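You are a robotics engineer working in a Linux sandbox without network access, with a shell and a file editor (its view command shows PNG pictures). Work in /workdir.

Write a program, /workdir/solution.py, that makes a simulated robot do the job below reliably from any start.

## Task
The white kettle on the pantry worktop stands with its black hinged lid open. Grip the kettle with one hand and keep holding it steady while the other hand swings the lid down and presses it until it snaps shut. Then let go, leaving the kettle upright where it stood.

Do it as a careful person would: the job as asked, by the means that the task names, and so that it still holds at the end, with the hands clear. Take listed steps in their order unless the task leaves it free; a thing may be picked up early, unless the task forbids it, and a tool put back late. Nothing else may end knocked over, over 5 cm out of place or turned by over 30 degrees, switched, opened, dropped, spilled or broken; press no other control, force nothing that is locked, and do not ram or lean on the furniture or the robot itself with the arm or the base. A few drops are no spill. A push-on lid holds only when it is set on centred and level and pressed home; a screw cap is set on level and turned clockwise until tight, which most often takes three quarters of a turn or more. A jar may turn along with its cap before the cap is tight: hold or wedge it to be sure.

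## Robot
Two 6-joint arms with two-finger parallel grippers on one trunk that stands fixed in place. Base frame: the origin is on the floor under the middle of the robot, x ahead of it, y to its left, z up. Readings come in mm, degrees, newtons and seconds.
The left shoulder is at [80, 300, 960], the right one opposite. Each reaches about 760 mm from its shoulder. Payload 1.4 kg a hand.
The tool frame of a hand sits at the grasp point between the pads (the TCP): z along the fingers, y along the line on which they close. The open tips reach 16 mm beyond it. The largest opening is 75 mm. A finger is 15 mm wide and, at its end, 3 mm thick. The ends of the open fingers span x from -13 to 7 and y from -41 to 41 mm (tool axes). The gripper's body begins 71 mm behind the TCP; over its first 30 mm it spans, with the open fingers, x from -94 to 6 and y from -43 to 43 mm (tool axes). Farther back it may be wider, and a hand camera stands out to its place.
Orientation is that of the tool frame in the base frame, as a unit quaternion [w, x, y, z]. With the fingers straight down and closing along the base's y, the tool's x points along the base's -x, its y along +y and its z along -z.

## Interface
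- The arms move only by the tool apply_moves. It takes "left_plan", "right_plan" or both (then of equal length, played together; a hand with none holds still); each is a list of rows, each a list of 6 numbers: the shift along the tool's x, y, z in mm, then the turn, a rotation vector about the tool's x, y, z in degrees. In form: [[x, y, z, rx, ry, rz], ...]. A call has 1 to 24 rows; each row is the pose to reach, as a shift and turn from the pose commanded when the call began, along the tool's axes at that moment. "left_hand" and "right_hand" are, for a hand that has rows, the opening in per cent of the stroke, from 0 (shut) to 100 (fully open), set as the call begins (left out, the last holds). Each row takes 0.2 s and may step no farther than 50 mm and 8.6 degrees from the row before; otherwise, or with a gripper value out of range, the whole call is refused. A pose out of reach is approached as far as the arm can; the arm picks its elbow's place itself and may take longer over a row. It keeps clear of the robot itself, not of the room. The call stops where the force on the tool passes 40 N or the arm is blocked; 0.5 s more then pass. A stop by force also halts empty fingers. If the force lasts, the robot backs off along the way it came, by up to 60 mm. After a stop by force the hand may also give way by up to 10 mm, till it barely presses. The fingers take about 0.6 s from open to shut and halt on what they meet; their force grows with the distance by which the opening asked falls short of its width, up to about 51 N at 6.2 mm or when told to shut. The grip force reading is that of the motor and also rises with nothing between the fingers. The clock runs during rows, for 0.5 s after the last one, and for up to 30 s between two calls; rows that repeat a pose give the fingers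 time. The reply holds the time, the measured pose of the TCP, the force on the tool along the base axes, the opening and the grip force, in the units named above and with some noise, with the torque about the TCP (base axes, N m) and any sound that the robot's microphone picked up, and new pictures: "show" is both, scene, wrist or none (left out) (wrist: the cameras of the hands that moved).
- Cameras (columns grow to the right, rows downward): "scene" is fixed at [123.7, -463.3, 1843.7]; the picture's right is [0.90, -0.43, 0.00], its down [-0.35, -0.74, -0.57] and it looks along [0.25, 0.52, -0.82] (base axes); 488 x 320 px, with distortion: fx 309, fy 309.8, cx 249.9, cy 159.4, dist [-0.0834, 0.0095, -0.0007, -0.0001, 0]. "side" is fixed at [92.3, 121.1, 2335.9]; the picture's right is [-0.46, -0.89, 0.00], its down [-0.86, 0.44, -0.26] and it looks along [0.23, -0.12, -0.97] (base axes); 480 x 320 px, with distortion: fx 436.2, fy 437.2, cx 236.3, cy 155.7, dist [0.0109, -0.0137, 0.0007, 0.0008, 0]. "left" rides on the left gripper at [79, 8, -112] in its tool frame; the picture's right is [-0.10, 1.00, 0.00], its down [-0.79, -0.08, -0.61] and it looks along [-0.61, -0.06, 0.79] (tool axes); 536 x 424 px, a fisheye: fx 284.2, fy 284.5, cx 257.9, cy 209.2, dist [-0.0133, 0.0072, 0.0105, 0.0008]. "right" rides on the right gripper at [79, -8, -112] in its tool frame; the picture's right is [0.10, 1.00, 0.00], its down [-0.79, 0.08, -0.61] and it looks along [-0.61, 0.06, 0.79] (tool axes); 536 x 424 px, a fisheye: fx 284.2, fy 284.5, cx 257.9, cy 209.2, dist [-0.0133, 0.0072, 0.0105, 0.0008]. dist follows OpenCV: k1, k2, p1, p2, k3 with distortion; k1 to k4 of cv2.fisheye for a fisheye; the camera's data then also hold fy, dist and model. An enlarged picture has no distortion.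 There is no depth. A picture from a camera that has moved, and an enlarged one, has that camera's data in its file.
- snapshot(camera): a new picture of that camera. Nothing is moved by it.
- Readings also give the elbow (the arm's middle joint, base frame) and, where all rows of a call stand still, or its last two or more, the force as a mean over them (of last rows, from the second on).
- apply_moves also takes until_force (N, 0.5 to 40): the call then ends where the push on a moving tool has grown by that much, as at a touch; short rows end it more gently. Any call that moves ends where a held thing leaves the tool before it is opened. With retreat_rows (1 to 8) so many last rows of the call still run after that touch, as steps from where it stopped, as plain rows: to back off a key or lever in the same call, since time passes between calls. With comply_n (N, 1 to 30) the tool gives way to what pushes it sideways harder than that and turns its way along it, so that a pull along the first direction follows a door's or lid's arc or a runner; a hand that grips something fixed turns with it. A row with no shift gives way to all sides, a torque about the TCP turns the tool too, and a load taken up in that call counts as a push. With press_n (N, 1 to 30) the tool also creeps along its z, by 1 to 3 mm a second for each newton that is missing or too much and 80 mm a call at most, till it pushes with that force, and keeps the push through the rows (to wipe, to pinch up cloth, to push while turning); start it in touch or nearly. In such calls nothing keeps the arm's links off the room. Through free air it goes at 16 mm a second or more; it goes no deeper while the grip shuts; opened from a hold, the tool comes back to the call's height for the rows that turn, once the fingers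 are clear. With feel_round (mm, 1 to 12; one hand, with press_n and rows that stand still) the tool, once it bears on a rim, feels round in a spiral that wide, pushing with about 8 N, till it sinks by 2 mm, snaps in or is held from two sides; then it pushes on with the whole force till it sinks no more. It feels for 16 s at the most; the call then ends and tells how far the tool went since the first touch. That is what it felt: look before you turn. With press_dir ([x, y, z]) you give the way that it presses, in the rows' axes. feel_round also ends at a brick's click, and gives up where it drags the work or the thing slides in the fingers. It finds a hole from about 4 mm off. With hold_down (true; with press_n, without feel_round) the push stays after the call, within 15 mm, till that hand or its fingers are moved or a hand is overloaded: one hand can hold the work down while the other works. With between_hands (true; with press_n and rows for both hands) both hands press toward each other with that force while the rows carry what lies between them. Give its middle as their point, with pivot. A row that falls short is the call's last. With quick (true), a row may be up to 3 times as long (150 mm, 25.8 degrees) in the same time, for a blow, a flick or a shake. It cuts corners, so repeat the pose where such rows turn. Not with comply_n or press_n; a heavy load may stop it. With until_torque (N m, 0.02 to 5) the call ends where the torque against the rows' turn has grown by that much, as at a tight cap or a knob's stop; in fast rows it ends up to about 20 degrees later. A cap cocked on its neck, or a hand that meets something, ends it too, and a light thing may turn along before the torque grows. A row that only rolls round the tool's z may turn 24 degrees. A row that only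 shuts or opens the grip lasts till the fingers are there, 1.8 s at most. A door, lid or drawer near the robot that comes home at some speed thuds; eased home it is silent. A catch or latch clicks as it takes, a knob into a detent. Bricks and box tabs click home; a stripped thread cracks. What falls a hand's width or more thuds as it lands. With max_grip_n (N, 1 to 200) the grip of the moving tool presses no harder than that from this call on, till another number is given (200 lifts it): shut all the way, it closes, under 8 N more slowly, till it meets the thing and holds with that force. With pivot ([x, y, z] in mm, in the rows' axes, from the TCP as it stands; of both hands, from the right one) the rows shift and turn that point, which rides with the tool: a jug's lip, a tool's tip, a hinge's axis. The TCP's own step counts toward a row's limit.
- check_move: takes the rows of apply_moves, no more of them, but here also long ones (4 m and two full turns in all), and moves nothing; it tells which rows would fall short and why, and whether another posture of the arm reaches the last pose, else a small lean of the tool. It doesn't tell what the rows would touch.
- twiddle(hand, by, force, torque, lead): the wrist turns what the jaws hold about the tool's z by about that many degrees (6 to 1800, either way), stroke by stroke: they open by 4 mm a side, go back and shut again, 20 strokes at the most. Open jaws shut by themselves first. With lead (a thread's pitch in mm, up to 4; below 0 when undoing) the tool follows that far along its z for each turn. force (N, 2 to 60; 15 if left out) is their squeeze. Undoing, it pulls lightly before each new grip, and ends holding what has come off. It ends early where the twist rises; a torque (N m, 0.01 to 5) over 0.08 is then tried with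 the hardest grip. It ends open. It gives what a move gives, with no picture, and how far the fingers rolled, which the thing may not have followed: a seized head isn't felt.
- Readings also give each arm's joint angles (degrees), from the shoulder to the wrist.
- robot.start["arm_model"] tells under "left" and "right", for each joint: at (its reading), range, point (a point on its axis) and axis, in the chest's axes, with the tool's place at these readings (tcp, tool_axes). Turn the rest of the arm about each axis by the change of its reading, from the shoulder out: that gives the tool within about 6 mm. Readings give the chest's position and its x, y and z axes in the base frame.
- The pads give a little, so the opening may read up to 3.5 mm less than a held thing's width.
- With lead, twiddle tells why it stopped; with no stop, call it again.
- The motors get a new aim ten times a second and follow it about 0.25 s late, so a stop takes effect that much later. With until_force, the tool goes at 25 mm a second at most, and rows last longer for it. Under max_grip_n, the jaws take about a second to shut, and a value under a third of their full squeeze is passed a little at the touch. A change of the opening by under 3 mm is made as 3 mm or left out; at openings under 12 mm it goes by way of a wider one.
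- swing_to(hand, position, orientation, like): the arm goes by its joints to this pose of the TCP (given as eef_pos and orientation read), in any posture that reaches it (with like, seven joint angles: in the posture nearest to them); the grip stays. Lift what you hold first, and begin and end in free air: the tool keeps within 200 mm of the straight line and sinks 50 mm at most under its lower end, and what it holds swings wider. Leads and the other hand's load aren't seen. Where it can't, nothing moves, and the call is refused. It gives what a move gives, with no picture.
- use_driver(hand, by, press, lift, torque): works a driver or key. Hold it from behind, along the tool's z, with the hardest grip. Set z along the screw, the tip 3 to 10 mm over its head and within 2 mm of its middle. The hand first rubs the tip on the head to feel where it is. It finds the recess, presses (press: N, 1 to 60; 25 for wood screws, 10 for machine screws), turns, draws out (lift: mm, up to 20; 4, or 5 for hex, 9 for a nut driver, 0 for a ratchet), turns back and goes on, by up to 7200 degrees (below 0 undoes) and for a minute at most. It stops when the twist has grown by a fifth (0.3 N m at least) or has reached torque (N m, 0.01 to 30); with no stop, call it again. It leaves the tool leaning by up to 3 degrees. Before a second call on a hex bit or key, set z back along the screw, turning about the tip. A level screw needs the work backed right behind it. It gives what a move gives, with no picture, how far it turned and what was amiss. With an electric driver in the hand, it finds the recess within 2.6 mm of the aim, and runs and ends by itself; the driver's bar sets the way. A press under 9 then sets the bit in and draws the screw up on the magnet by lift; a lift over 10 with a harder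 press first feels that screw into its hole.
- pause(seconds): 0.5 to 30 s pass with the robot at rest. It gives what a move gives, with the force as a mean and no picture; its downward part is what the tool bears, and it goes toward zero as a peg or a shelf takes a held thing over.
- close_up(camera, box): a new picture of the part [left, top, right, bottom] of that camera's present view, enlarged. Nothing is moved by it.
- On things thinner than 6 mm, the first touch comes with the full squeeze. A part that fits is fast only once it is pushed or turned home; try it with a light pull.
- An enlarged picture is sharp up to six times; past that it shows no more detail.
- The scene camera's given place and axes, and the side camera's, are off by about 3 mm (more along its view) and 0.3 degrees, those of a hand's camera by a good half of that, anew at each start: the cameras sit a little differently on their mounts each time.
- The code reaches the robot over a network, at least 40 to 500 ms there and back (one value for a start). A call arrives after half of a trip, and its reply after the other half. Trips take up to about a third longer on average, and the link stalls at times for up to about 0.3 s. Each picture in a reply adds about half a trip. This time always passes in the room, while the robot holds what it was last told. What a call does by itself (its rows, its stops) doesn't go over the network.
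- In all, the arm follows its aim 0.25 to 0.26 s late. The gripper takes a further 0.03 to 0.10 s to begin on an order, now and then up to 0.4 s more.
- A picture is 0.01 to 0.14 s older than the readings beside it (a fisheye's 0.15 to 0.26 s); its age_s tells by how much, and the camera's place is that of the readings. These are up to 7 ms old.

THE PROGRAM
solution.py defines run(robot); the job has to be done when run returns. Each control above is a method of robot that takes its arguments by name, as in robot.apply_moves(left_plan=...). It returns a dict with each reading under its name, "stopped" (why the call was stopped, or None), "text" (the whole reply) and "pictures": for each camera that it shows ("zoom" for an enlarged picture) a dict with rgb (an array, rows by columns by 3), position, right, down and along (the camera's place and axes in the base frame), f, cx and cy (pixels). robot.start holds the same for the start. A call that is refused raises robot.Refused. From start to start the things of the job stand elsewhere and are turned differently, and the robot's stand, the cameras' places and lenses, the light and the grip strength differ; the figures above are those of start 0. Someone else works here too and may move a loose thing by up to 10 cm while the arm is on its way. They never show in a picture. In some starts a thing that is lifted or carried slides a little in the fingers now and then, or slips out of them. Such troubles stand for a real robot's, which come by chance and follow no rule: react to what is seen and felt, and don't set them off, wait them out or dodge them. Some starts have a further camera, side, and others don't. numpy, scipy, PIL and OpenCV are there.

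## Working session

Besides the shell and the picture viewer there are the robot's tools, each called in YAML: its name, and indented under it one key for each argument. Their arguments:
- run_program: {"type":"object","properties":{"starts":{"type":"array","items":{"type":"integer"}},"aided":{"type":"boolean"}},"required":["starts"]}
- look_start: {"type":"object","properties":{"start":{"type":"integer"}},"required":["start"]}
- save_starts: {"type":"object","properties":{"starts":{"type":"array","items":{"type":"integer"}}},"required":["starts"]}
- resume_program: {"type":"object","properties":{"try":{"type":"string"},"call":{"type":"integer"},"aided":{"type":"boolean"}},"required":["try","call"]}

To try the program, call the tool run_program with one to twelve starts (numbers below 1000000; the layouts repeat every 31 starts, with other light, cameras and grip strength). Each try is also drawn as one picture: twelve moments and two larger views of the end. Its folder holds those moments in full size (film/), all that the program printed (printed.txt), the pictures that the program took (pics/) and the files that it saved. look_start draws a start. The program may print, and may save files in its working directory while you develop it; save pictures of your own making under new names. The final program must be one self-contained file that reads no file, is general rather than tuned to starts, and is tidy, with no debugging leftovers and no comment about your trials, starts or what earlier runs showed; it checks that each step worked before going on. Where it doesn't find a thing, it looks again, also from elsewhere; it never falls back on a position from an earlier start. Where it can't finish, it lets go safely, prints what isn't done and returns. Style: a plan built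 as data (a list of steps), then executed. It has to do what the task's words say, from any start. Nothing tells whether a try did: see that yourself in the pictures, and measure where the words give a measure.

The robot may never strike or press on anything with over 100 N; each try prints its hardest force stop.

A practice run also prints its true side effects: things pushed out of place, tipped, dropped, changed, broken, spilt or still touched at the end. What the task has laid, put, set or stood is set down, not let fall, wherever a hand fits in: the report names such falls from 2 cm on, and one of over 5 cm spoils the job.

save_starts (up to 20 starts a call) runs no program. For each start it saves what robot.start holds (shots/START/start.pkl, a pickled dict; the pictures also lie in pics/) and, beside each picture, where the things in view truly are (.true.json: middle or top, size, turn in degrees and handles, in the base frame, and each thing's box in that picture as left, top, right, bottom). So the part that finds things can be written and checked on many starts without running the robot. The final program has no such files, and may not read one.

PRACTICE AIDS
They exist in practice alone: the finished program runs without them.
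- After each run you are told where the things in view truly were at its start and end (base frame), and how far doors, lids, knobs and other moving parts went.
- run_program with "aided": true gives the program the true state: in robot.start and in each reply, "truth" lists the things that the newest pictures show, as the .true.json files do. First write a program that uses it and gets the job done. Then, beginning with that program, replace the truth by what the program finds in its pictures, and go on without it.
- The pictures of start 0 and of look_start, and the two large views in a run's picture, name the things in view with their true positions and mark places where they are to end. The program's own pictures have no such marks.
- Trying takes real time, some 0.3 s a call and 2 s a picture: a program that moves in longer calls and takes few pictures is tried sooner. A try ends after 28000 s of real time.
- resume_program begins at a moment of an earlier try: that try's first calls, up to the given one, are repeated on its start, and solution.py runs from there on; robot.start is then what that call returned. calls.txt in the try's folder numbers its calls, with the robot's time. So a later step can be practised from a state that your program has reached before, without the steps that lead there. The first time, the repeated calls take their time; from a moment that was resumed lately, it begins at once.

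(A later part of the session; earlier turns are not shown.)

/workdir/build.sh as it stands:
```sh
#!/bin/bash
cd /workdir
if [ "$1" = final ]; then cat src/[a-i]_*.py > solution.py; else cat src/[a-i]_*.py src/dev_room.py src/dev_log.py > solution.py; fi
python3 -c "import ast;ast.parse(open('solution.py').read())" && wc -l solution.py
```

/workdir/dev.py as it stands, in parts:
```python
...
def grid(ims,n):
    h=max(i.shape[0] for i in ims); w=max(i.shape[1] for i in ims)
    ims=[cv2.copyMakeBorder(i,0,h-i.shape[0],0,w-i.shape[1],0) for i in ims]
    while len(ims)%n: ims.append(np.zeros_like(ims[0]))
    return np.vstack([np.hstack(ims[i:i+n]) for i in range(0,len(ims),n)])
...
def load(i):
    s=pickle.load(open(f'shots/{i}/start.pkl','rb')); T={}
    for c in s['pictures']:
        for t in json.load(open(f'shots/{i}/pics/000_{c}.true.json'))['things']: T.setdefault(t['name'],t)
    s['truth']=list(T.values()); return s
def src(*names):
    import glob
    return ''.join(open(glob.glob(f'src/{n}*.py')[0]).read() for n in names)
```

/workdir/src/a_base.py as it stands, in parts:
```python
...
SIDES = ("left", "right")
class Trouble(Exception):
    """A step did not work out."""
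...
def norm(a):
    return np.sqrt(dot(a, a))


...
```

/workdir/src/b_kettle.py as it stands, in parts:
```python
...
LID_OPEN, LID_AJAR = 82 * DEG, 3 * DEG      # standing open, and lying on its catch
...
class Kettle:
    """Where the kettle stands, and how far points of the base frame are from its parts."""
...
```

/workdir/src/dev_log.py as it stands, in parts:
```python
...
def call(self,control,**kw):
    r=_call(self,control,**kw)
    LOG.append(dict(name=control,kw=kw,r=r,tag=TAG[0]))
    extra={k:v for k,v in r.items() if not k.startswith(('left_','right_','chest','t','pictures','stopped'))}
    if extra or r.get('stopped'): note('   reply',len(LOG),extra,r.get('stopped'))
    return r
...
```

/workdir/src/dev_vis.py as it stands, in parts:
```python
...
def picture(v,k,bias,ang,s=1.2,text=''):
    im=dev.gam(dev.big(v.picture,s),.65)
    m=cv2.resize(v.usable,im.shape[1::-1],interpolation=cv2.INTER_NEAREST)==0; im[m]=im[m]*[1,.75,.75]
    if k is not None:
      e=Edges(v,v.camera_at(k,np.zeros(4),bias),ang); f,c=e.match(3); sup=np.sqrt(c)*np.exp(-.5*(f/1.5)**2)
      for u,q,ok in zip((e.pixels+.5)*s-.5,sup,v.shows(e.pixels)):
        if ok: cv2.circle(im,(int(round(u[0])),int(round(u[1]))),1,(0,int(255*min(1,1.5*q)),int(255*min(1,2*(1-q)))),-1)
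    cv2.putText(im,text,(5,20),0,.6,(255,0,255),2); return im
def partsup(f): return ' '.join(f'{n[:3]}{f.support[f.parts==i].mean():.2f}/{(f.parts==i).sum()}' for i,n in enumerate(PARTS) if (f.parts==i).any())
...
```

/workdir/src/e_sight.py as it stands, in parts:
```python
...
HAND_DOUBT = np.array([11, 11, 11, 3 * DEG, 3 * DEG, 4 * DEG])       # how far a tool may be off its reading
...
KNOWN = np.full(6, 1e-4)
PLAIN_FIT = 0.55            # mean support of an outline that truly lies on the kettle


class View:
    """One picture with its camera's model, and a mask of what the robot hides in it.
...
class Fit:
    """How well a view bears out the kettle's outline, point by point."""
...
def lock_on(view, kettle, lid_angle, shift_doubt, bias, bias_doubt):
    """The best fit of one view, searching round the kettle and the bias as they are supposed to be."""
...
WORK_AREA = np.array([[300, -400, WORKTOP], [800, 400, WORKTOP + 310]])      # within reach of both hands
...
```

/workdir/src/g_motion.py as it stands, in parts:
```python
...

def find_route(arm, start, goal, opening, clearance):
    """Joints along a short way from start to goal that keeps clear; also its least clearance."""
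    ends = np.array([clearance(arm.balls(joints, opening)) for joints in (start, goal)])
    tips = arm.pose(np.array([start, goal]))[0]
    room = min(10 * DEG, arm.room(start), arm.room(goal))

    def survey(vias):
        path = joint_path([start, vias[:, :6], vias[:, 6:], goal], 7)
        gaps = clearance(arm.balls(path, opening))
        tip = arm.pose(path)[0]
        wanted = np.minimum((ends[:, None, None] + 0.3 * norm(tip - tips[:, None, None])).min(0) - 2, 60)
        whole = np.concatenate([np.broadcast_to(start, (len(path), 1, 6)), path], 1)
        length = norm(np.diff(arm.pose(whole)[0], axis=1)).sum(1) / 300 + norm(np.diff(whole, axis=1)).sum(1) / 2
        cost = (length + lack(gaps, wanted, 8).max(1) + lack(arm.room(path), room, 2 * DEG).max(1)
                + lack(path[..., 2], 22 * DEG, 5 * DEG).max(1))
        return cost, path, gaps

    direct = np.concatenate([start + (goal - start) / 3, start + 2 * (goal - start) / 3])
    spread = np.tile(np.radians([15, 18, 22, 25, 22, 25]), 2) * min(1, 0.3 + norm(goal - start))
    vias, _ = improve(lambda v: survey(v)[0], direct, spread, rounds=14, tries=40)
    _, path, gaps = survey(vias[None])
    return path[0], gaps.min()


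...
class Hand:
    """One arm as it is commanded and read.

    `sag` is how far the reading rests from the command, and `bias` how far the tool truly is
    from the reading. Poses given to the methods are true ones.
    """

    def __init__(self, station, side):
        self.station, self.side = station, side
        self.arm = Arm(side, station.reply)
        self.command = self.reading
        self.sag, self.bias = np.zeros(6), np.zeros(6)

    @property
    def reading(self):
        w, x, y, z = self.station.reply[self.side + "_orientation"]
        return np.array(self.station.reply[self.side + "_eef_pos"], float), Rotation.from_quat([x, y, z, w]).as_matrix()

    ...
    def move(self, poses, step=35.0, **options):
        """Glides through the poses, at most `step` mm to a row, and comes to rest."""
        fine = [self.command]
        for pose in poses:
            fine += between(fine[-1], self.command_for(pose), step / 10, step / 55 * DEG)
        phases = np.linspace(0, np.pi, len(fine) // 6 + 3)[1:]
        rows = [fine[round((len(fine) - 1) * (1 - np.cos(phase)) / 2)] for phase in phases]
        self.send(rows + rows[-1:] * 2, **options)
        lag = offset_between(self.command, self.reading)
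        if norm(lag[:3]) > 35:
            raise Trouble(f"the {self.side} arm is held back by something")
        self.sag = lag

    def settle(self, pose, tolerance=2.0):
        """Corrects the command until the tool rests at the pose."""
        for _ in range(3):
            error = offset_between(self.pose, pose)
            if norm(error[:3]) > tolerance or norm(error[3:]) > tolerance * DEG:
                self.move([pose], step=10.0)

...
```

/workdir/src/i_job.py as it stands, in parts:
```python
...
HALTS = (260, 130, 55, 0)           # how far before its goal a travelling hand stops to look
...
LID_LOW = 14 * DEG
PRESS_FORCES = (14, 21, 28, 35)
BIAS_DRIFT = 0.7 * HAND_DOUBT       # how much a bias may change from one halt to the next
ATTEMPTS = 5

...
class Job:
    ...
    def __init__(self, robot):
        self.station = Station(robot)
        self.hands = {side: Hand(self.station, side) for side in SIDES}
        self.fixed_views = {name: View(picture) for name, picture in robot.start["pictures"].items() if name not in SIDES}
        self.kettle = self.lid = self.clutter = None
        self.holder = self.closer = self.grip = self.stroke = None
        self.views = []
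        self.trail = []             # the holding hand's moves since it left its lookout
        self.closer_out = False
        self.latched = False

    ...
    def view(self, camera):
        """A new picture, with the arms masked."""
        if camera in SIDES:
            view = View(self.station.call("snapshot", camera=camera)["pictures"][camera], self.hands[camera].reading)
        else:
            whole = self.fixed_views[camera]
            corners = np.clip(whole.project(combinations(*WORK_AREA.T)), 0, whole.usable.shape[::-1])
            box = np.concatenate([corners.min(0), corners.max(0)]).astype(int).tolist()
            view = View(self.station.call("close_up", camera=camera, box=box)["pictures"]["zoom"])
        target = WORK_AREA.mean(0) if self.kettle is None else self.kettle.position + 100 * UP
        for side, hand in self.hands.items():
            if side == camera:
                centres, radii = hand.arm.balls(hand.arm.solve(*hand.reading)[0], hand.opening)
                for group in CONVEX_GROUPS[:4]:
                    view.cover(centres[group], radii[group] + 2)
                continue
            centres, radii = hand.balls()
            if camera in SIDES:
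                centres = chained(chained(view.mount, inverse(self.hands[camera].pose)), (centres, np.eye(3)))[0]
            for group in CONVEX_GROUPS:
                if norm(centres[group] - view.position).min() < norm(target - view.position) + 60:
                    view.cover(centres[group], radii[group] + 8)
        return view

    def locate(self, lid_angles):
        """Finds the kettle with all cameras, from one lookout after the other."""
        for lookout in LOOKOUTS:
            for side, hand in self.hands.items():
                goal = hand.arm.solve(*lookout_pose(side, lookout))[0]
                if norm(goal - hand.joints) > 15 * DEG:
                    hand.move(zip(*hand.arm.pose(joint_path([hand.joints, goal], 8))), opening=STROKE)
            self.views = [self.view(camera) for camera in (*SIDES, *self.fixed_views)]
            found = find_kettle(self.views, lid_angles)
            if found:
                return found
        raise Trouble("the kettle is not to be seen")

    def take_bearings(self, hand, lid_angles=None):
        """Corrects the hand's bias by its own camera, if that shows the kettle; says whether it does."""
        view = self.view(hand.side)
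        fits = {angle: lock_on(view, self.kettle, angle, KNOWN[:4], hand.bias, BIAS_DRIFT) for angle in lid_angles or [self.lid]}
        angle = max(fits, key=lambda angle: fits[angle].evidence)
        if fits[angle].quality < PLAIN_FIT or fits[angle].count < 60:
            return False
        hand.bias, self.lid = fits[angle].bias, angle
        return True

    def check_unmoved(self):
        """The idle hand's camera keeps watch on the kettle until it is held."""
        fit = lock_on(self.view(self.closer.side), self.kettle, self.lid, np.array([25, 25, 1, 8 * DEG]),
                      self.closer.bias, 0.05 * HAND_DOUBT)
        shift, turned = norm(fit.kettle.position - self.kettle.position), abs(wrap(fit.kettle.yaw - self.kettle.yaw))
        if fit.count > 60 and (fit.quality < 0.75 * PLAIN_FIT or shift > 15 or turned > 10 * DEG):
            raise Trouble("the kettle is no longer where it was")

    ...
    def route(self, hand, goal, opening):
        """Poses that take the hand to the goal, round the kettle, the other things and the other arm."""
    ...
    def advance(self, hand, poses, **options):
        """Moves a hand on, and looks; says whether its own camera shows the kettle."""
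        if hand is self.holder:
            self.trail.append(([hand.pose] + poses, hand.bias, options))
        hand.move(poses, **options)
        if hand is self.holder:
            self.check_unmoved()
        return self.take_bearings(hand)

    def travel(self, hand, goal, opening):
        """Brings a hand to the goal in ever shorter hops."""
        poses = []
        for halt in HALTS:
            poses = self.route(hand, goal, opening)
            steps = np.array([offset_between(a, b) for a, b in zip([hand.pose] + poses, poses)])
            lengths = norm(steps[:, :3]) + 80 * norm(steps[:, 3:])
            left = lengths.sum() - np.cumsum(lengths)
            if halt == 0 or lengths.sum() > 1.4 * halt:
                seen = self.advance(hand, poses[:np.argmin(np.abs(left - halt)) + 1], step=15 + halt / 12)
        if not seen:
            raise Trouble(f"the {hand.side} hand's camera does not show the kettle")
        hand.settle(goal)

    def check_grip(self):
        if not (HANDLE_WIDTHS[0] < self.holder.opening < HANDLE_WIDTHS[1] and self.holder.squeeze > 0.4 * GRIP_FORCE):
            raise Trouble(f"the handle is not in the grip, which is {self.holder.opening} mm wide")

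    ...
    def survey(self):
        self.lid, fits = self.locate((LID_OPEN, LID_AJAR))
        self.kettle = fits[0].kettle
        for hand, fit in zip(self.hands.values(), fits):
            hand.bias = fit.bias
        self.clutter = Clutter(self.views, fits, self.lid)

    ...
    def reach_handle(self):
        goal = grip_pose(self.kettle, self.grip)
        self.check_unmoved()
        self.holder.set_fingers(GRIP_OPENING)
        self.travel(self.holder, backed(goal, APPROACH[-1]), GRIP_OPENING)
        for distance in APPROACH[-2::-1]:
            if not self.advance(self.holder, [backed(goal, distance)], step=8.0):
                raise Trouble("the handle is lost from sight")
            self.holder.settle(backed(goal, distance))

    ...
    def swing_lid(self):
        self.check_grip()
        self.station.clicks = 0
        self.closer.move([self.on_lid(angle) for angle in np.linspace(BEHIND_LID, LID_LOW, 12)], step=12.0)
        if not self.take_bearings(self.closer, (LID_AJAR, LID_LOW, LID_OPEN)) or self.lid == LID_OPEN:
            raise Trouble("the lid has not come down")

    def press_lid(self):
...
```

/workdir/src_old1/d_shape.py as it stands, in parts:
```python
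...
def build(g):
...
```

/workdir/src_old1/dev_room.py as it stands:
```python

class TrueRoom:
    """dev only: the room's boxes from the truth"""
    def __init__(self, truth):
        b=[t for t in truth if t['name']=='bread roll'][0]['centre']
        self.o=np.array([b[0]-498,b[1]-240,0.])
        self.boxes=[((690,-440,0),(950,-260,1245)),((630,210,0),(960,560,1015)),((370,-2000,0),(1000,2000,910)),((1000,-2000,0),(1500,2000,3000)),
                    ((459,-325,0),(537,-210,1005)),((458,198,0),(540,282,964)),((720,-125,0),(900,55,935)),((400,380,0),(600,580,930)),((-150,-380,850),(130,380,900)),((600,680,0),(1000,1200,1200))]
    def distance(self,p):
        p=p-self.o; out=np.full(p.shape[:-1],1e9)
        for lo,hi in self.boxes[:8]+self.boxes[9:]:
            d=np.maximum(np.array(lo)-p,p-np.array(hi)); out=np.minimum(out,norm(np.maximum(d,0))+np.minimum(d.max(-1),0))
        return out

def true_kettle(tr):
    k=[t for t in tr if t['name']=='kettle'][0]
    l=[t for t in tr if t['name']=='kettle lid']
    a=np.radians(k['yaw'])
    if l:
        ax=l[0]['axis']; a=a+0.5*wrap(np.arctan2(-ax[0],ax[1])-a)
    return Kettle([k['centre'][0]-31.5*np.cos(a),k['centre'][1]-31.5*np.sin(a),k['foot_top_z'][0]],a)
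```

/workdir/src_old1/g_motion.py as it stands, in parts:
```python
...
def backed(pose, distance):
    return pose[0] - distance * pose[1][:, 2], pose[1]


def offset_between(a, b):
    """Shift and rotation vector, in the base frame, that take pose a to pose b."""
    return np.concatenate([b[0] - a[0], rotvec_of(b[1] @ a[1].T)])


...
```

```bash
cd /workdir
cat runs/013_start10/notes.txt | cut -c1-170
```

```text
raise_hands 0
   reply 1 {"left joints allow a turn about the tool's z of": [120.0, -120.0]} None
   reply 2 {"right joints allow a turn about the tool's z of": [120.0, -120.0]} None
survey 2
   reply 3 {"left joints allow a turn about the tool's z of": [100.0, -160.0]} None
   reply 4 {"right joints allow a turn about the tool's z of": [160.0, -100.0]} None
   reply 7 {'1.04 times; it has an f, cx and cy of its own': ''} None
   reply 8 {'1.00 times; it has an f, cx and cy of its own': ''} None
   find 8 (82, array([586., -30., 910.]), -133, [(0.76, 225), (0.84, 248), (0.73, 197), (0.84, 190)])
choose 8
   plan left 2.0 [114. -53.  16.] [ 73. -37.  67.  -6.   6.  74.   1.  12.]
   plan right 0.9 [127.  -0.  23.] [ 85.  31. -62.  12.   7. -74.   8.   3.]
reach_handle 8
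   watch 9 q0.76/224 [-0.5, 0.1, 0.0, -0.3]
   reply 10 {"right joints allow a turn about the tool's z of": [160.0, -100.0]} None
   route right gap 26 len 253
   route right gap 26 len 253
   reply 11 {"right joints allow a turn about the tool's z of": [140.0, -100.0]} None
   watch 12 q0.75/224 [-0.4, 0.1, 0.0, -0.3]
   look 13 right lid82 q0.83/285 e158 [-3.0, 2.0, -3.3, -1.1, -0.1, -2.7] sag [0.0, -1.3, 2.3, -0.5, -0.2, -0.2]
   route right gap 26 len 108
   reply 14 {"right joints allow a turn about the tool's z of": [130.0, -100.0]} None
   watch 15 q0.76/228 [-0.6, 0.1, 0.0, -0.3]
   look 16 right lid82 q0.78/295 e150 [-0.9, 0.9, -3.4, -1.2, -0.2, -2.8] sag [-0.3, -1.3, 3.6, -0.5, -0.5, -0.2]
   route right gap 26 len 45
   reply 17 {"right joints allow a turn about the tool's z of": [130.0, -100.0]} None
   watch 18 q0.76/220 [-0.8, -0.2, -0.0, -0.3]
   look 19 right lid82 q0.70/301 e129 [-0.5, 0.4, -3.0, -1.2, -0.0, -2.9] sag [1.1, -2.2, 3.8, -0.5, -0.5, -0.2]
   reply 20 {"right joints allow a turn about the tool's z of": [130.0, -100.0]} None
   reply 21 {"right joints allow a turn about the tool's z of": [130.0, -100.0]} None
   reply 22 {"right joints allow a turn about the tool's z of": [130.0, -100.0]} None
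   reply 23 {"right joints allow a turn about the tool's z of": [130.0, -100.0]} None
   watch 24 q0.75/214 [-1.4, -0.0, 0.0, -0.4]
   look 25 right lid82 q0.75/247 e120 [0.1, -0.0, -2.8, -1.2, 0.1, -2.9] sag [0.3, -0.2, 1.3, -0.1, -0.3, -0.1]
   reply 26 {"right joints allow a turn about the tool's z of": [130.0, -100.0]} None
   reply 27 {"right joints allow a turn about the tool's z of": [130.0, -110.0]} None
   watch 28 q0.73/205 [-1.1, -0.2, 0.0, -0.3]
   look 29 right lid82 q0.73/252 e116 [1.1, -0.6, -2.3, -1.3, -0.0, -2.9] sag [-2.8, -1.0, -1.7, -0.5, 0.4, 0.0]
   reply 30 {"right joints allow a turn about the tool's z of": [130.0, -110.0]} None
grip_handle 30
   reply 31 {"right joints allow a turn about the tool's z of": [130.0, -110.0]} None
   reply 32 {"right joints allow a turn about the tool's z of": [130.0, -110.0]} None
   grip 22.8 26.9
reach_lid 32
   reply 33 {"left joints allow a turn about the tool's z of": [100.0, -160.0]} None
   route left gap 13 len 380
   reply 34 {"left joints allow a turn about the tool's z of": [100.0, -130.0]} None
   look 35 left lid82 q0.73/179 e84 [10.0, 4.4, 6.5, -0.1, 4.7, -2.6] sag [-1.2, 2.9, -3.8, 0.3, 0.7, 0.2]
   route left gap 13 len 221
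   reply 36 {"left joints allow a turn about the tool's z of": [100.0, -130.0]} None
   look 37 left lid82 q0.64/147 e56 [17.3, 5.4, 4.7, 0.4, 5.1, -2.7] sag [-2.3, 2.6, -2.4, 0.1, 0.7, 0.3]
   route left gap 13 len 115
   reply 38 {"left joints allow a turn about the tool's z of": [100.0, -130.0]} None
   look 39 left lid82 q0.67/140 e58 [22.5, 9.0, 3.5, 1.0, 4.5, -1.8] sag [-1.0, 1.9, -0.3, 0.3, -0.0, -0.0]
   route left gap 13 len 36
   reply 40 {"left joints allow a turn about the tool's z of": [100.0, -130.0]} None
   look 41 left lid82 q0.46/109 e22 [23.9, 9.7, 2.2, 1.6, 4.6, -2.0] sag [-1.7, 4.1, -1.5, 0.3, 0.6, 0.7]
   TROUBLE the left hand's camera does not show the kettle
withdraw_closer 41
   reply 42 {"left joints allow a turn about the tool's z of": [100.0, -130.0]} None
   route left gap 32 len 394
   reply 43 {"left joints allow a turn about the tool's z of": [100.0, -160.0]} None
   reply 44 {"left joints allow a turn about the tool's z of": [100.0, -160.0]} None
   reply 45 {"left joints allow a turn about the tool's z of": [100.0, -160.0]} None
withdraw_holder 45
   reply 46 {"right joints allow a turn about the tool's z of": [130.0, -110.0]} None
   reply 47 {"right joints allow a turn about the tool's z of": [130.0, -100.0]} None
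   reply 48 {"right joints allow a turn about the tool's z of": [130.0, -100.0]} None
   reply 49 {"right joints allow a turn about the tool's z of": [140.0, -100.0]} None
   reply 50 {"right joints allow a turn about the tool's z of": [140.0, -100.0]} None
   reply 51 {"right joints allow a turn about the tool's z of": [160.0, -100.0]} None
   reply 52 {"right joints allow a turn about the tool's z of": [160.0, -100.0]} None
raise_hands 52
survey 52
   reply 55 {'1.04 times; it has an f, cx and cy of its own': ''} None
   reply 56 {'1.00 times; it has an f, cx and cy of its own': ''} None
   find 56 (82, array([586., -30., 911.]), -133, [(0.74, 250), (0.83, 242), (0.72, 197), (0.85, 192)])
choose 56
   plan left 2.0 [112. -56.  17.] [ 74. -37.  65.   5.   7.  74.   1.  11.]
   plan right 1.1 [121.   5.  14.] [85. 31. -5.  7.  4. -0. 14.  6.]
reach_handle 56
   watch 57 q0.74/240 [-0.1, -0.1, 0.0, -0.1]
   reply 58 {"right joints allow a turn about the tool's z of": [160.0, -100.0]} None
   route right gap 27 len 251
   route right gap 27 len 251
   reply 59 {"right joints allow a turn about the tool's z of": [140.0, -100.0]} None
   watch 60 q0.76/245 [-0.3, -0.5, 0.0, -0.2]
   look 61 right lid82 q0.80/288 e153 [-1.8, 1.9, -4.2, -1.1, -0.5, -2.6] sag [-0.8, -2.3, 3.0, -0.6, -0.5, -0.4]
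   route right gap 27 len 105
   reply 62 {"right joints allow a turn about the tool's z of": [130.0, -100.0]} None
   watch 63 q0.76/245 [-0.4, -0.5, 0.1, -0.2]
   look 64 right lid82 q0.76/298 e145 [-0.7, 0.4, -4.6, -1.2, -0.5, -2.8] sag [0.8, -2.1, 3.5, -0.5, -0.6, -0.4]
   route right gap 27 len 42
   reply 65 {"right joints allow a turn about the tool's z of": [130.0, -100.0]} None
   watch 66 q0.75/244 [-0.5, -0.5, 0.1, -0.2]
   look 67 right lid82 q0.72/283 e127 [-0.5, 0.2, -4.7, -1.2, -0.3, -2.9] sag [1.8, -1.6, 5.1, -0.5, -0.4, -0.5]
   reply 68 {"right joints allow a turn about the tool's z of": [130.0, -110.0]} None
   watch 69 q0.74/241 [-0.5, -0.8, 0.1, -0.3]
   look 70 right lid82 q0.77/271 e134 [0.9, -0.0, -4.1, -1.4, -0.4, -2.9] sag [-3.3, -1.2, -2.6, -0.2, 0.3, 0.1]
   reply 71 {"right joints allow a turn about the tool's z of": [130.0, -100.0]} None
   reply 72 {"right joints allow a turn about the tool's z of": [130.0, -100.0]} None
   reply 73 {"right joints allow a turn about the tool's z of": [130.0, -110.0]} None
   watch 74 q0.73/225 [-0.3, -0.5, 0.0, -0.1]
   look 75 right lid82 q0.79/235 e123 [1.6, -0.3, -3.7, -1.3, -0.4, -2.9] sag [-3.0, -1.6, -1.6, -0.1, 0.3, 0.0]
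   reply 76 {"right joints allow a turn about the tool's z of": [130.0, -110.0]} None
grip_handle 76
   reply 77 {"right joints allow a turn about the tool's z of": [130.0, -110.0]} None
   reply 78 {"right joints allow a turn about the tool's z of": [130.0, -110.0]} None
   grip 22.2 28.7
reach_lid 78
   reply 79 {"left joints allow a turn about the tool's z of": [100.0, -160.0]} None
   route left gap 19 len 389
   reply 80 {"left joints allow a turn about the tool's z of": [110.0, -130.0]} None
   look 81 left lid82 q0.69/186 e80 [13.9, 4.8, 7.5, -0.1, 5.2, -1.3] sag [-2.6, 2.0, -1.2, 0.2, 0.3, 0.0]
   route left gap 19 len 202
   reply 82 {"left joints allow a turn about the tool's z of": [100.0, -130.0]} None
   look 83 left lid82 q0.59/130 e44 [19.2, 5.2, 7.3, 0.8, 5.4, 0.8] sag [-1.2, 3.1, -1.5, -0.1, 0.2, -0.1]
   route left gap 19 len 83
   reply 84 {"left joints allow a turn about the tool's z of": [110.0, -120.0]} None
   look 85 left lid82 q0.59/137 e45 [20.5, 2.8, 11.5, 0.7, 4.6, 2.8] sag [-1.4, 3.1, -1.0, 0.1, 0.5, -0.3]
   route left gap 19 len 21
   reply 86 {"left joints allow a turn about the tool's z of": [120.0, -110.0]} None
   look 87 left lid82 q0.61/143 e50 [18.3, 1.8, 14.8, 0.1, 3.8, 4.6] sag [-0.5, 2.9, -0.4, 0.8, 0.1, -0.4]
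   reply 88 {"left joints allow a turn about the tool's z of": [120.0, -110.0]} None
   reply 89 {"left joints allow a turn about the tool's z of": [120.0, -110.0]} None
   reply 90 {"left joints allow a turn about the tool's z of": [120.0, -110.0]} None
swing_lid 90
   reply 91 {"left joints allow a turn about the tool's z of": [120.0, -110.0]} None
   look 92 left lid3 q0.72/146 e69 [17.8, 2.0, 12.0, 0.3, 3.1, 3.1] sag [-2.7, -0.7, 3.8, -0.2, -0.2, -0.3]
   look 92 left lid14 q0.41/136 e20 [17.7, 1.2, 12.9, 0.0, 3.6, 3.3] sag [-2.7, -0.7, 3.8, -0.2, -0.2, -0.3]
   look 92 left lid82 q0.44/114 e20 [17.8, 1.7, 12.3, 0.2, 3.3, 3.2] sag [-2.7, -0.7, 3.8, -0.2, -0.2, -0.3]
press_lid 92
   reply 93 {"left joints allow a turn about the tool's z of": [120.0, -110.0]} None
   reply 94 {"left joints allow a turn about the tool's z of": [120.0, -110.0]} None
   reply 95 {"left joints allow a turn about the tool's z of": [120.0, -110.0]} None
   press 95 14 clicks 0 off [-1.6, 0.4, 4.7, -0.4, -0.7, 0.4]
   reply 96 {"left joints allow a turn about the tool's z of": [120.0, -110.0], 'heard': 'click'} None
   press 96 21 clicks 1 off [0.5, -0.3, 0.2, 0.2, -0.4, 0.4]
withdraw_closer 96
   reply 97 {"left joints allow a turn about the tool's z of": [120.0, -110.0]} None
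   route left gap 30 len 390
   reply 98 {"left joints allow a turn about the tool's z of": [100.0, -160.0]} None
   reply 99 {"left joints allow a turn about the tool's z of": [100.0, -160.0]} None
withdraw_holder 99
   reply 100 {"right joints allow a turn about the tool's z of": [130.0, -110.0]} None
   reply 101 {"right joints allow a turn about the tool's z of": [130.0, -110.0]} None
   reply 102 {"right joints allow a turn about the tool's z of": [130.0, -100.0]} None
   reply 103 {"right joints allow a turn about the tool's z of": [140.0, -100.0]} None
   reply 104 {"right joints allow a turn about the tool's z of": [140.0, -100.0]} None
   reply 105 {"right joints allow a turn about the tool's z of": [160.0, -100.0]} None
   reply 106 {"right joints allow a turn about the tool's z of": [160.0, -100.0]} None
inspect 106
   reply 109 {'1.04 times; it has an f, cx and cy of its own': ''} None
   reply 110 {'1.00 times; it has an f, cx and cy of its own': ''} None
   find 110 (0, array([586., -30., 911.]), -132, [(0.74, 230), (0.84, 204), (0.76, 170), (0.77, 164)])
```

```bash
cd /workdir && grep -v -e watch -e route runs/013_start4/notes.txt | cut -c1-150 | head -60
```

```text
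raise_hands 0
   reply 1 {"left joints allow a turn about the tool's z of": [120.0, -120.0]} None
   reply 2 {"right joints allow a turn about the tool's z of": [120.0, -120.0]} None
survey 2
   reply 3 {"left joints allow a turn about the tool's z of": [100.0, -160.0]} None
   reply 4 {"right joints allow a turn about the tool's z of": [160.0, -100.0]} None
   reply 7 {'1.37 times; it has an f, cx and cy of its own': ''} None
   reply 8 {'1.01 times; it has an f, cx and cy of its own': ''} None
   find 8 (82, array([602.,  13., 909.]), 174, [(0.73, 248), (0.76, 206), (0.76, 311), (0.8, 156)])
choose 8
   plan left 0.7 [120.  -2.  15.] [ 85. -31.  67.  -2.  41.  69.  -2.  41.]
   plan right 0.7 [126.  -1.  22.] [ 84.  31. -67.   1. -29. -68.  -1. -29.]
reach_handle 8
   reply 10 {"left joints allow a turn about the tool's z of": [100.0, -160.0]} None
   reply 11 {"left joints allow a turn about the tool's z of": [100.0, -140.0]} None
   look 13 left lid82 q0.75/263 e126 [1.1, -5.6, -4.1, 0.2, 0.2, -1.7] sag [-2.2, 1.5, 3.9, -0.2, -0.1, -0.2]
   reply 14 {"left joints allow a turn about the tool's z of": [110.0, -120.0]} None
   look 16 left lid82 q0.72/288 e129 [2.4, -3.0, -1.0, 0.5, 0.5, -1.9] sag [-0.0, 1.4, 4.5, -0.1, -0.3, -0.3]
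   reply 17 {"left joints allow a turn about the tool's z of": [120.0, -120.0]} None
   look 19 left lid82 q0.75/293 e140 [3.5, -1.7, 0.0, 0.8, 0.4, -1.6] sag [-2.4, 3.8, -2.4, 0.6, 0.7, -0.1]
   reply 20 {"left joints allow a turn about the tool's z of": [130.0, -100.0]} None
   look 22 left lid82 q0.74/281 e130 [4.9, -1.3, 1.3, 0.8, -0.3, -1.5] sag [-0.0, 0.6, 4.5, -0.2, -0.2, -0.3]
   reply 23 {"left joints allow a turn about the tool's z of": [130.0, -100.0]} None
   reply 24 {"left joints allow a turn about the tool's z of": [130.0, -100.0]} None
   look 26 left lid82 q0.80/259 e138 [5.0, -3.2, 1.0, 1.0, -0.2, -1.4] sag [-4.0, 2.1, -1.5, 0.2, 0.2, 0.1]
   reply 27 {"left joints allow a turn about the tool's z of": [130.0, -100.0]} None
   reply 28 {"left joints allow a turn about the tool's z of": [130.0, -100.0]} None
   reply 29 {"left joints allow a turn about the tool's z of": [130.0, -100.0]} None
   reply 30 {"left joints allow a turn about the tool's z of": [130.0, -110.0]} None
   look 32 left lid82 q0.79/234 e123 [5.1, -2.6, 1.0, 0.9, -0.1, -1.7] sag [-3.5, 2.1, -0.3, 0.1, 0.5, -0.2]
   reply 33 {"left joints allow a turn about the tool's z of": [120.0, -110.0]} None
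   reply 34 {"left joints allow a turn about the tool's z of": [120.0, -110.0]} None
grip_handle 34
   reply 35 {"left joints allow a turn about the tool's z of": [120.0, -110.0]} None
   reply 36 {"left joints allow a turn about the tool's z of": [120.0, -110.0]} None
   grip 22.8 29.6
reach_lid 36
   reply 37 {"right joints allow a turn about the tool's z of": [160.0, -100.0]} None
   reply 38 {"right joints allow a turn about the tool's z of": [120.0, -120.0]} None
   look 39 right lid82 q0.73/178 e84 [-2.8, 2.8, -7.7, 1.4, -1.2, 0.6] sag [-1.9, -1.4, -0.4, -0.4, 0.0, 0.0]
   reply 40 {"right joints allow a turn about the tool's z of": [100.0, -140.0]} None
   look 41 right lid82 q0.70/181 e80 [-2.6, 8.2, -3.7, 1.4, -1.6, 1.2] sag [-1.0, -2.4, -1.6, -0.6, 0.2, -0.4]
   reply 42 {"right joints allow a turn about the tool's z of": [80.0, -150.0]} None
   look 43 right lid82 q0.64/185 e70 [-2.0, 10.8, -1.4, 1.5, -2.0, 1.4] sag [-0.4, -1.6, -0.3, -0.3, 0.2, -0.5]
   reply 44 {"right joints allow a turn about the tool's z of": [70.0, -150.0]} None
   look 45 right lid82 q0.62/159 e56 [-0.6, 11.7, -0.1, 1.3, -2.5, 1.3] sag [-0.6, -1.8, 0.5, -0.3, 0.1, -0.3]
   reply 46 {"right joints allow a turn about the tool's z of": [70.0, -150.0]} None
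swing_lid 46
   reply 47 {"right joints allow a turn about the tool's z of": [70.0, -150.0]} None
   look 48 right lid3 q0.51/97 e26 [1.9, 11.5, 0.1, 0.9, -2.8, 0.9] sag [-2.4, 1.1, 2.0, -0.0, 0.3, -0.0]
   look 48 right lid14 q0.42/102 e17 [2.3, 9.4, 0.4, 1.9, -1.9, 2.3] sag [-2.4, 1.1, 2.0, -0.0, 0.3, -0.0]
   look 48 right lid82 q0.32/129 e6 [8.3, 15.0, -5.1, 1.6, -2.0, 0.2] sag [-2.4, 1.1, 2.0, -0.0, 0.3, -0.0]
   TROUBLE the lid has not come down
withdraw_closer 48
   reply 49 {"right joints allow a turn about the tool's z of": [70.0, -150.0]} None
   reply 50 {"right joints allow a turn about the tool's z of": [160.0, -90.0]} None
   reply 51 {"right joints allow a turn about the tool's z of": [170.0, -90.0]} None
   reply 52 {"right joints allow a turn about the tool's z of": [170.0, -90.0]} None
withdraw_holder 52
   reply 53 {"left joints allow a turn about the tool's z of": [120.0, -110.0]} None
```

```bash
cd /workdir && export OMP_NUM_THREADS=1 OPENBLAS_NUM_THREADS=1 && sed -i "s/if not k.startswith(('left_','right_','chest','t','pictures','stopped'))}/if not k.startswith(('left_','right_','chest','t','pictures','stopped')) and 'allow a turn' not in k and 'times;' not in k}/" src/dev_log.py && cat > looks.py <<'EOF'
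# usage: looks.py run:call[,call] ...   -> pics/a.png
from dev import *
import sys
exec(src('a_','b_','c_','d_','e_','dev_vis'))
ims=[]
for a in sys.argv[1:]:
    run,calls=a.split(':'); D=pickle.load(open(f'runs/{run}/log.pkl','rb'))
    for c in map(int,calls.split(',')):
        L=[l for l in D['looks'] if l['call']==c]; l=max(L,key=lambda l:(l['q']*(l['n']+10)-.3*l['n']))
        pic=list(D['log'][c-1]['r']['pictures'].values())[0]
        v=View(pic,l['mount']); v.usable=l['usable']; k=Kettle(*l['k2'])
        f=Fit(v,k,l['lid'],np.zeros(4),l['bias']); print(run,c,round(f.quality,2),partsup(f))
        ims.append(picture(v,k,l['bias'],l['lid'],1.0,f"{run[9:]}:{c} q{l['q']:.2f}"))
cv2.imwrite('pics/a.png',grid(ims,min(3,len(ims))))
EOF
python3 looks.py 013_start10:39,41,87 013_start4:45,48,32
```

```text
013_start10 39 0.67 rim0.98/33 han0.93/17 lid0.55/71 kno0.70/19
013_start10 41 0.46 rim1.00/1 han0.93/9 lid0.45/76 kno0.48/23
013_start10 87 0.61 rim0.71/9 han0.89/11 lid0.62/102 kno0.64/21
013_start4 45 0.62 bod0.43/3 rim0.89/32 han0.88/15 lid0.57/86 kno0.53/23
013_start4 48 0.51 bod0.46/14 rim0.71/29 han0.47/7 lid0.66/36 kno0.12/11
013_start4 32 0.79 bod0.90/49 foo0.94/53 rim0.65/14 han0.84/90 swi0.65/12 lid0.39/16
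```

View /workdir/pics/a.png

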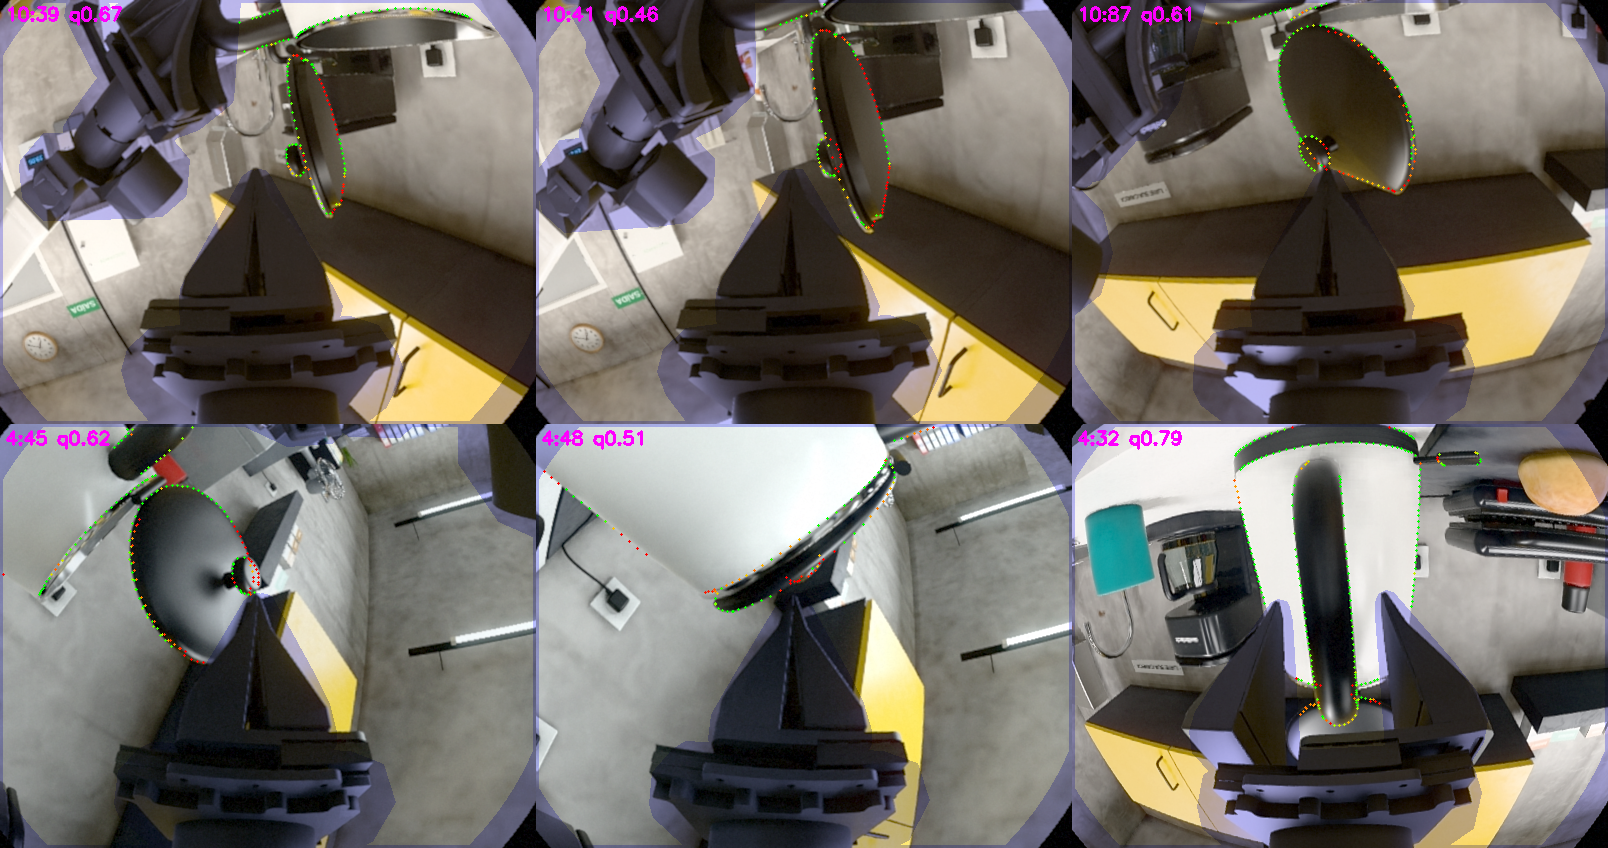

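```bash
cd /workdir && python3 - <<'EOF'
import re
p='src/g_motion.py'; s=open(p).read()
s=s.replace('''    from the reading. Poses given to the methods are true ones.
''','''    from the reading. `blind` is how far it has gone since its camera last told the bias. Poses
    given to the methods are true ones.
''')
s=s.replace('''        self.sag, self.bias = np.zeros(6), np.zeros(6)
''','''        self.sag, self.bias, self.blind = np.zeros(6), np.zeros(6), np.inf
''')
s=s.replace('''        phases = np.linspace(0, np.pi, len(fine) // 6 + 3)[1:]
''','''        self.blind += way_lengths(fine).sum()
        phases = np.linspace(0, np.pi, len(fine) // 6 + 3)[1:]
''')
s=s.replace('''def find_route(''','''def way_lengths(poses):
    """How far a hand goes from each pose to the next, its turning included."""
    steps = np.array([offset_between(a, b) for a, b in zip(poses, poses[1:])])
    return norm(steps[:, :3]) + 80 * norm(steps[:, 3:])


def find_route(''')
open(p,'w').write(s)
p='src/i_job.py'; s=open(p).read()
a=s.index('        if camera in SIDES:\n            view = View('); b=s.index('        target = WORK_AREA')
s=s[:a]+'''        picture = self.station.call("snapshot", camera=camera)["pictures"][camera]
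        view = View(picture, self.hands[camera].reading if camera in SIDES else None)
'''+s[b:]
s=s.replace('''        self.fixed_views = {name: View(picture) for name, picture in robot.start["pictures"].items() if name not in SIDES}
''','''        self.cameras = [*SIDES, *(name for name in robot.start["pictures"] if name not in SIDES)]
''')
s=s.replace("for camera in (*SIDES, *self.fixed_views)]","for camera in self.cameras]")
a=s.index('    def take_bearings'); b=s.index('    def check_unmoved')
s=s[:a]+'''    def take_bearings(self, hand, lid_angles):
        """Corrects the hand's bias by its own camera, if that shows the kettle, and tells the lid's angle."""
        view, drift = self.view(hand.side), HAND_DOUBT * min(0.25 + hand.blind / 300, 1)
        fits = {angle: lock_on(view, self.kettle, angle, KNOWN[:4], hand.bias, drift) for angle in lid_angles}
        angle = max(fits, key=lambda angle: fits[angle].evidence)
        if fits[angle].quality > FAIR_FIT and fits[angle].count > 60:
            hand.bias, hand.blind, self.lid = fits[angle].bias, 0.0, angle

'''+s[b:]
s=s.replace("fit.quality < 0.75 * PLAIN_FIT","fit.quality < FAIR_FIT")
s=s.replace('''        """Moves a hand on, and looks; says whether its own camera shows the kettle."""''','''        """Moves a hand on, and looks."""''')
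s=s.replace("        return self.take_bearings(hand)\n","        self.take_bearings(hand, [self.lid])\n")
a=s.index('        poses = []\n        for halt'); b=s.index('    def check_grip')
s=s[:a]+'''        for halt in HALTS:
            poses = self.route(hand, goal, opening)
            lengths = way_lengths([hand.pose] + poses)
            if lengths.sum() > 1.4 * halt:
                if hand.blind > 2 * halt + 120:
                    raise Trouble(f"the {hand.side} hand's camera does not show the kettle")
                last = np.argmin(np.abs(lengths.sum() - np.cumsum(lengths) - halt))
                self.advance(hand, poses[:last + 1], step=15 + halt / 12)
        hand.settle(goal)

'''+s[b:]
s=s.replace('''            if not self.advance(self.holder, [backed(goal, distance)], step=8.0):
                raise Trouble("the handle is lost from sight")
''','''            if self.holder.blind > 60:
                raise Trouble("the handle is lost from sight")
            self.advance(self.holder, [backed(goal, distance)], step=8.0)
''')
s=s.replace('''        if not self.take_bearings(self.closer, (LID_AJAR, LID_LOW, LID_OPEN)) or self.lid == LID_OPEN:
''','''        self.take_bearings(self.closer, (LID_AJAR, LID_LOW, LID_OPEN))
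        if self.lid == LID_OPEN:
''')
s=s.replace("            hand.bias = fit.bias\n","            hand.bias, hand.blind = fit.bias, 0.0\n")
s=s.replace("BIAS_DRIFT = 0.7 * HAND_DOUBT       # how much a bias may change from one halt to the next\n","")
open(p,'w').write(s)
p='src/e_sight.py'; s=open(p).read()
s=s.replace('''PLAIN_FIT = 0.55            # mean support of an outline that truly lies on the kettle
''','''PLAIN_FIT = 0.55            # mean support of an outline that surely lies on the kettle
FAIR_FIT = 0.4              # and what will do where the kettle is expected
''')
open(p,'w').write(s)
EOF
./build.sh; cat > nt.sh <<'EOF'
#!/bin/bash
# compact notes of runs
for r in "$@"; do echo "== $r"; grep -E "plan|TROUBLE|reply|press |grip |find" runs/$r/notes.txt | sed 's/  */ /g; s/array//g; s/\. / /g' | cut -c1-150; done
EOF
chmod +x nt.sh
```

```text
1361 solution.py
```

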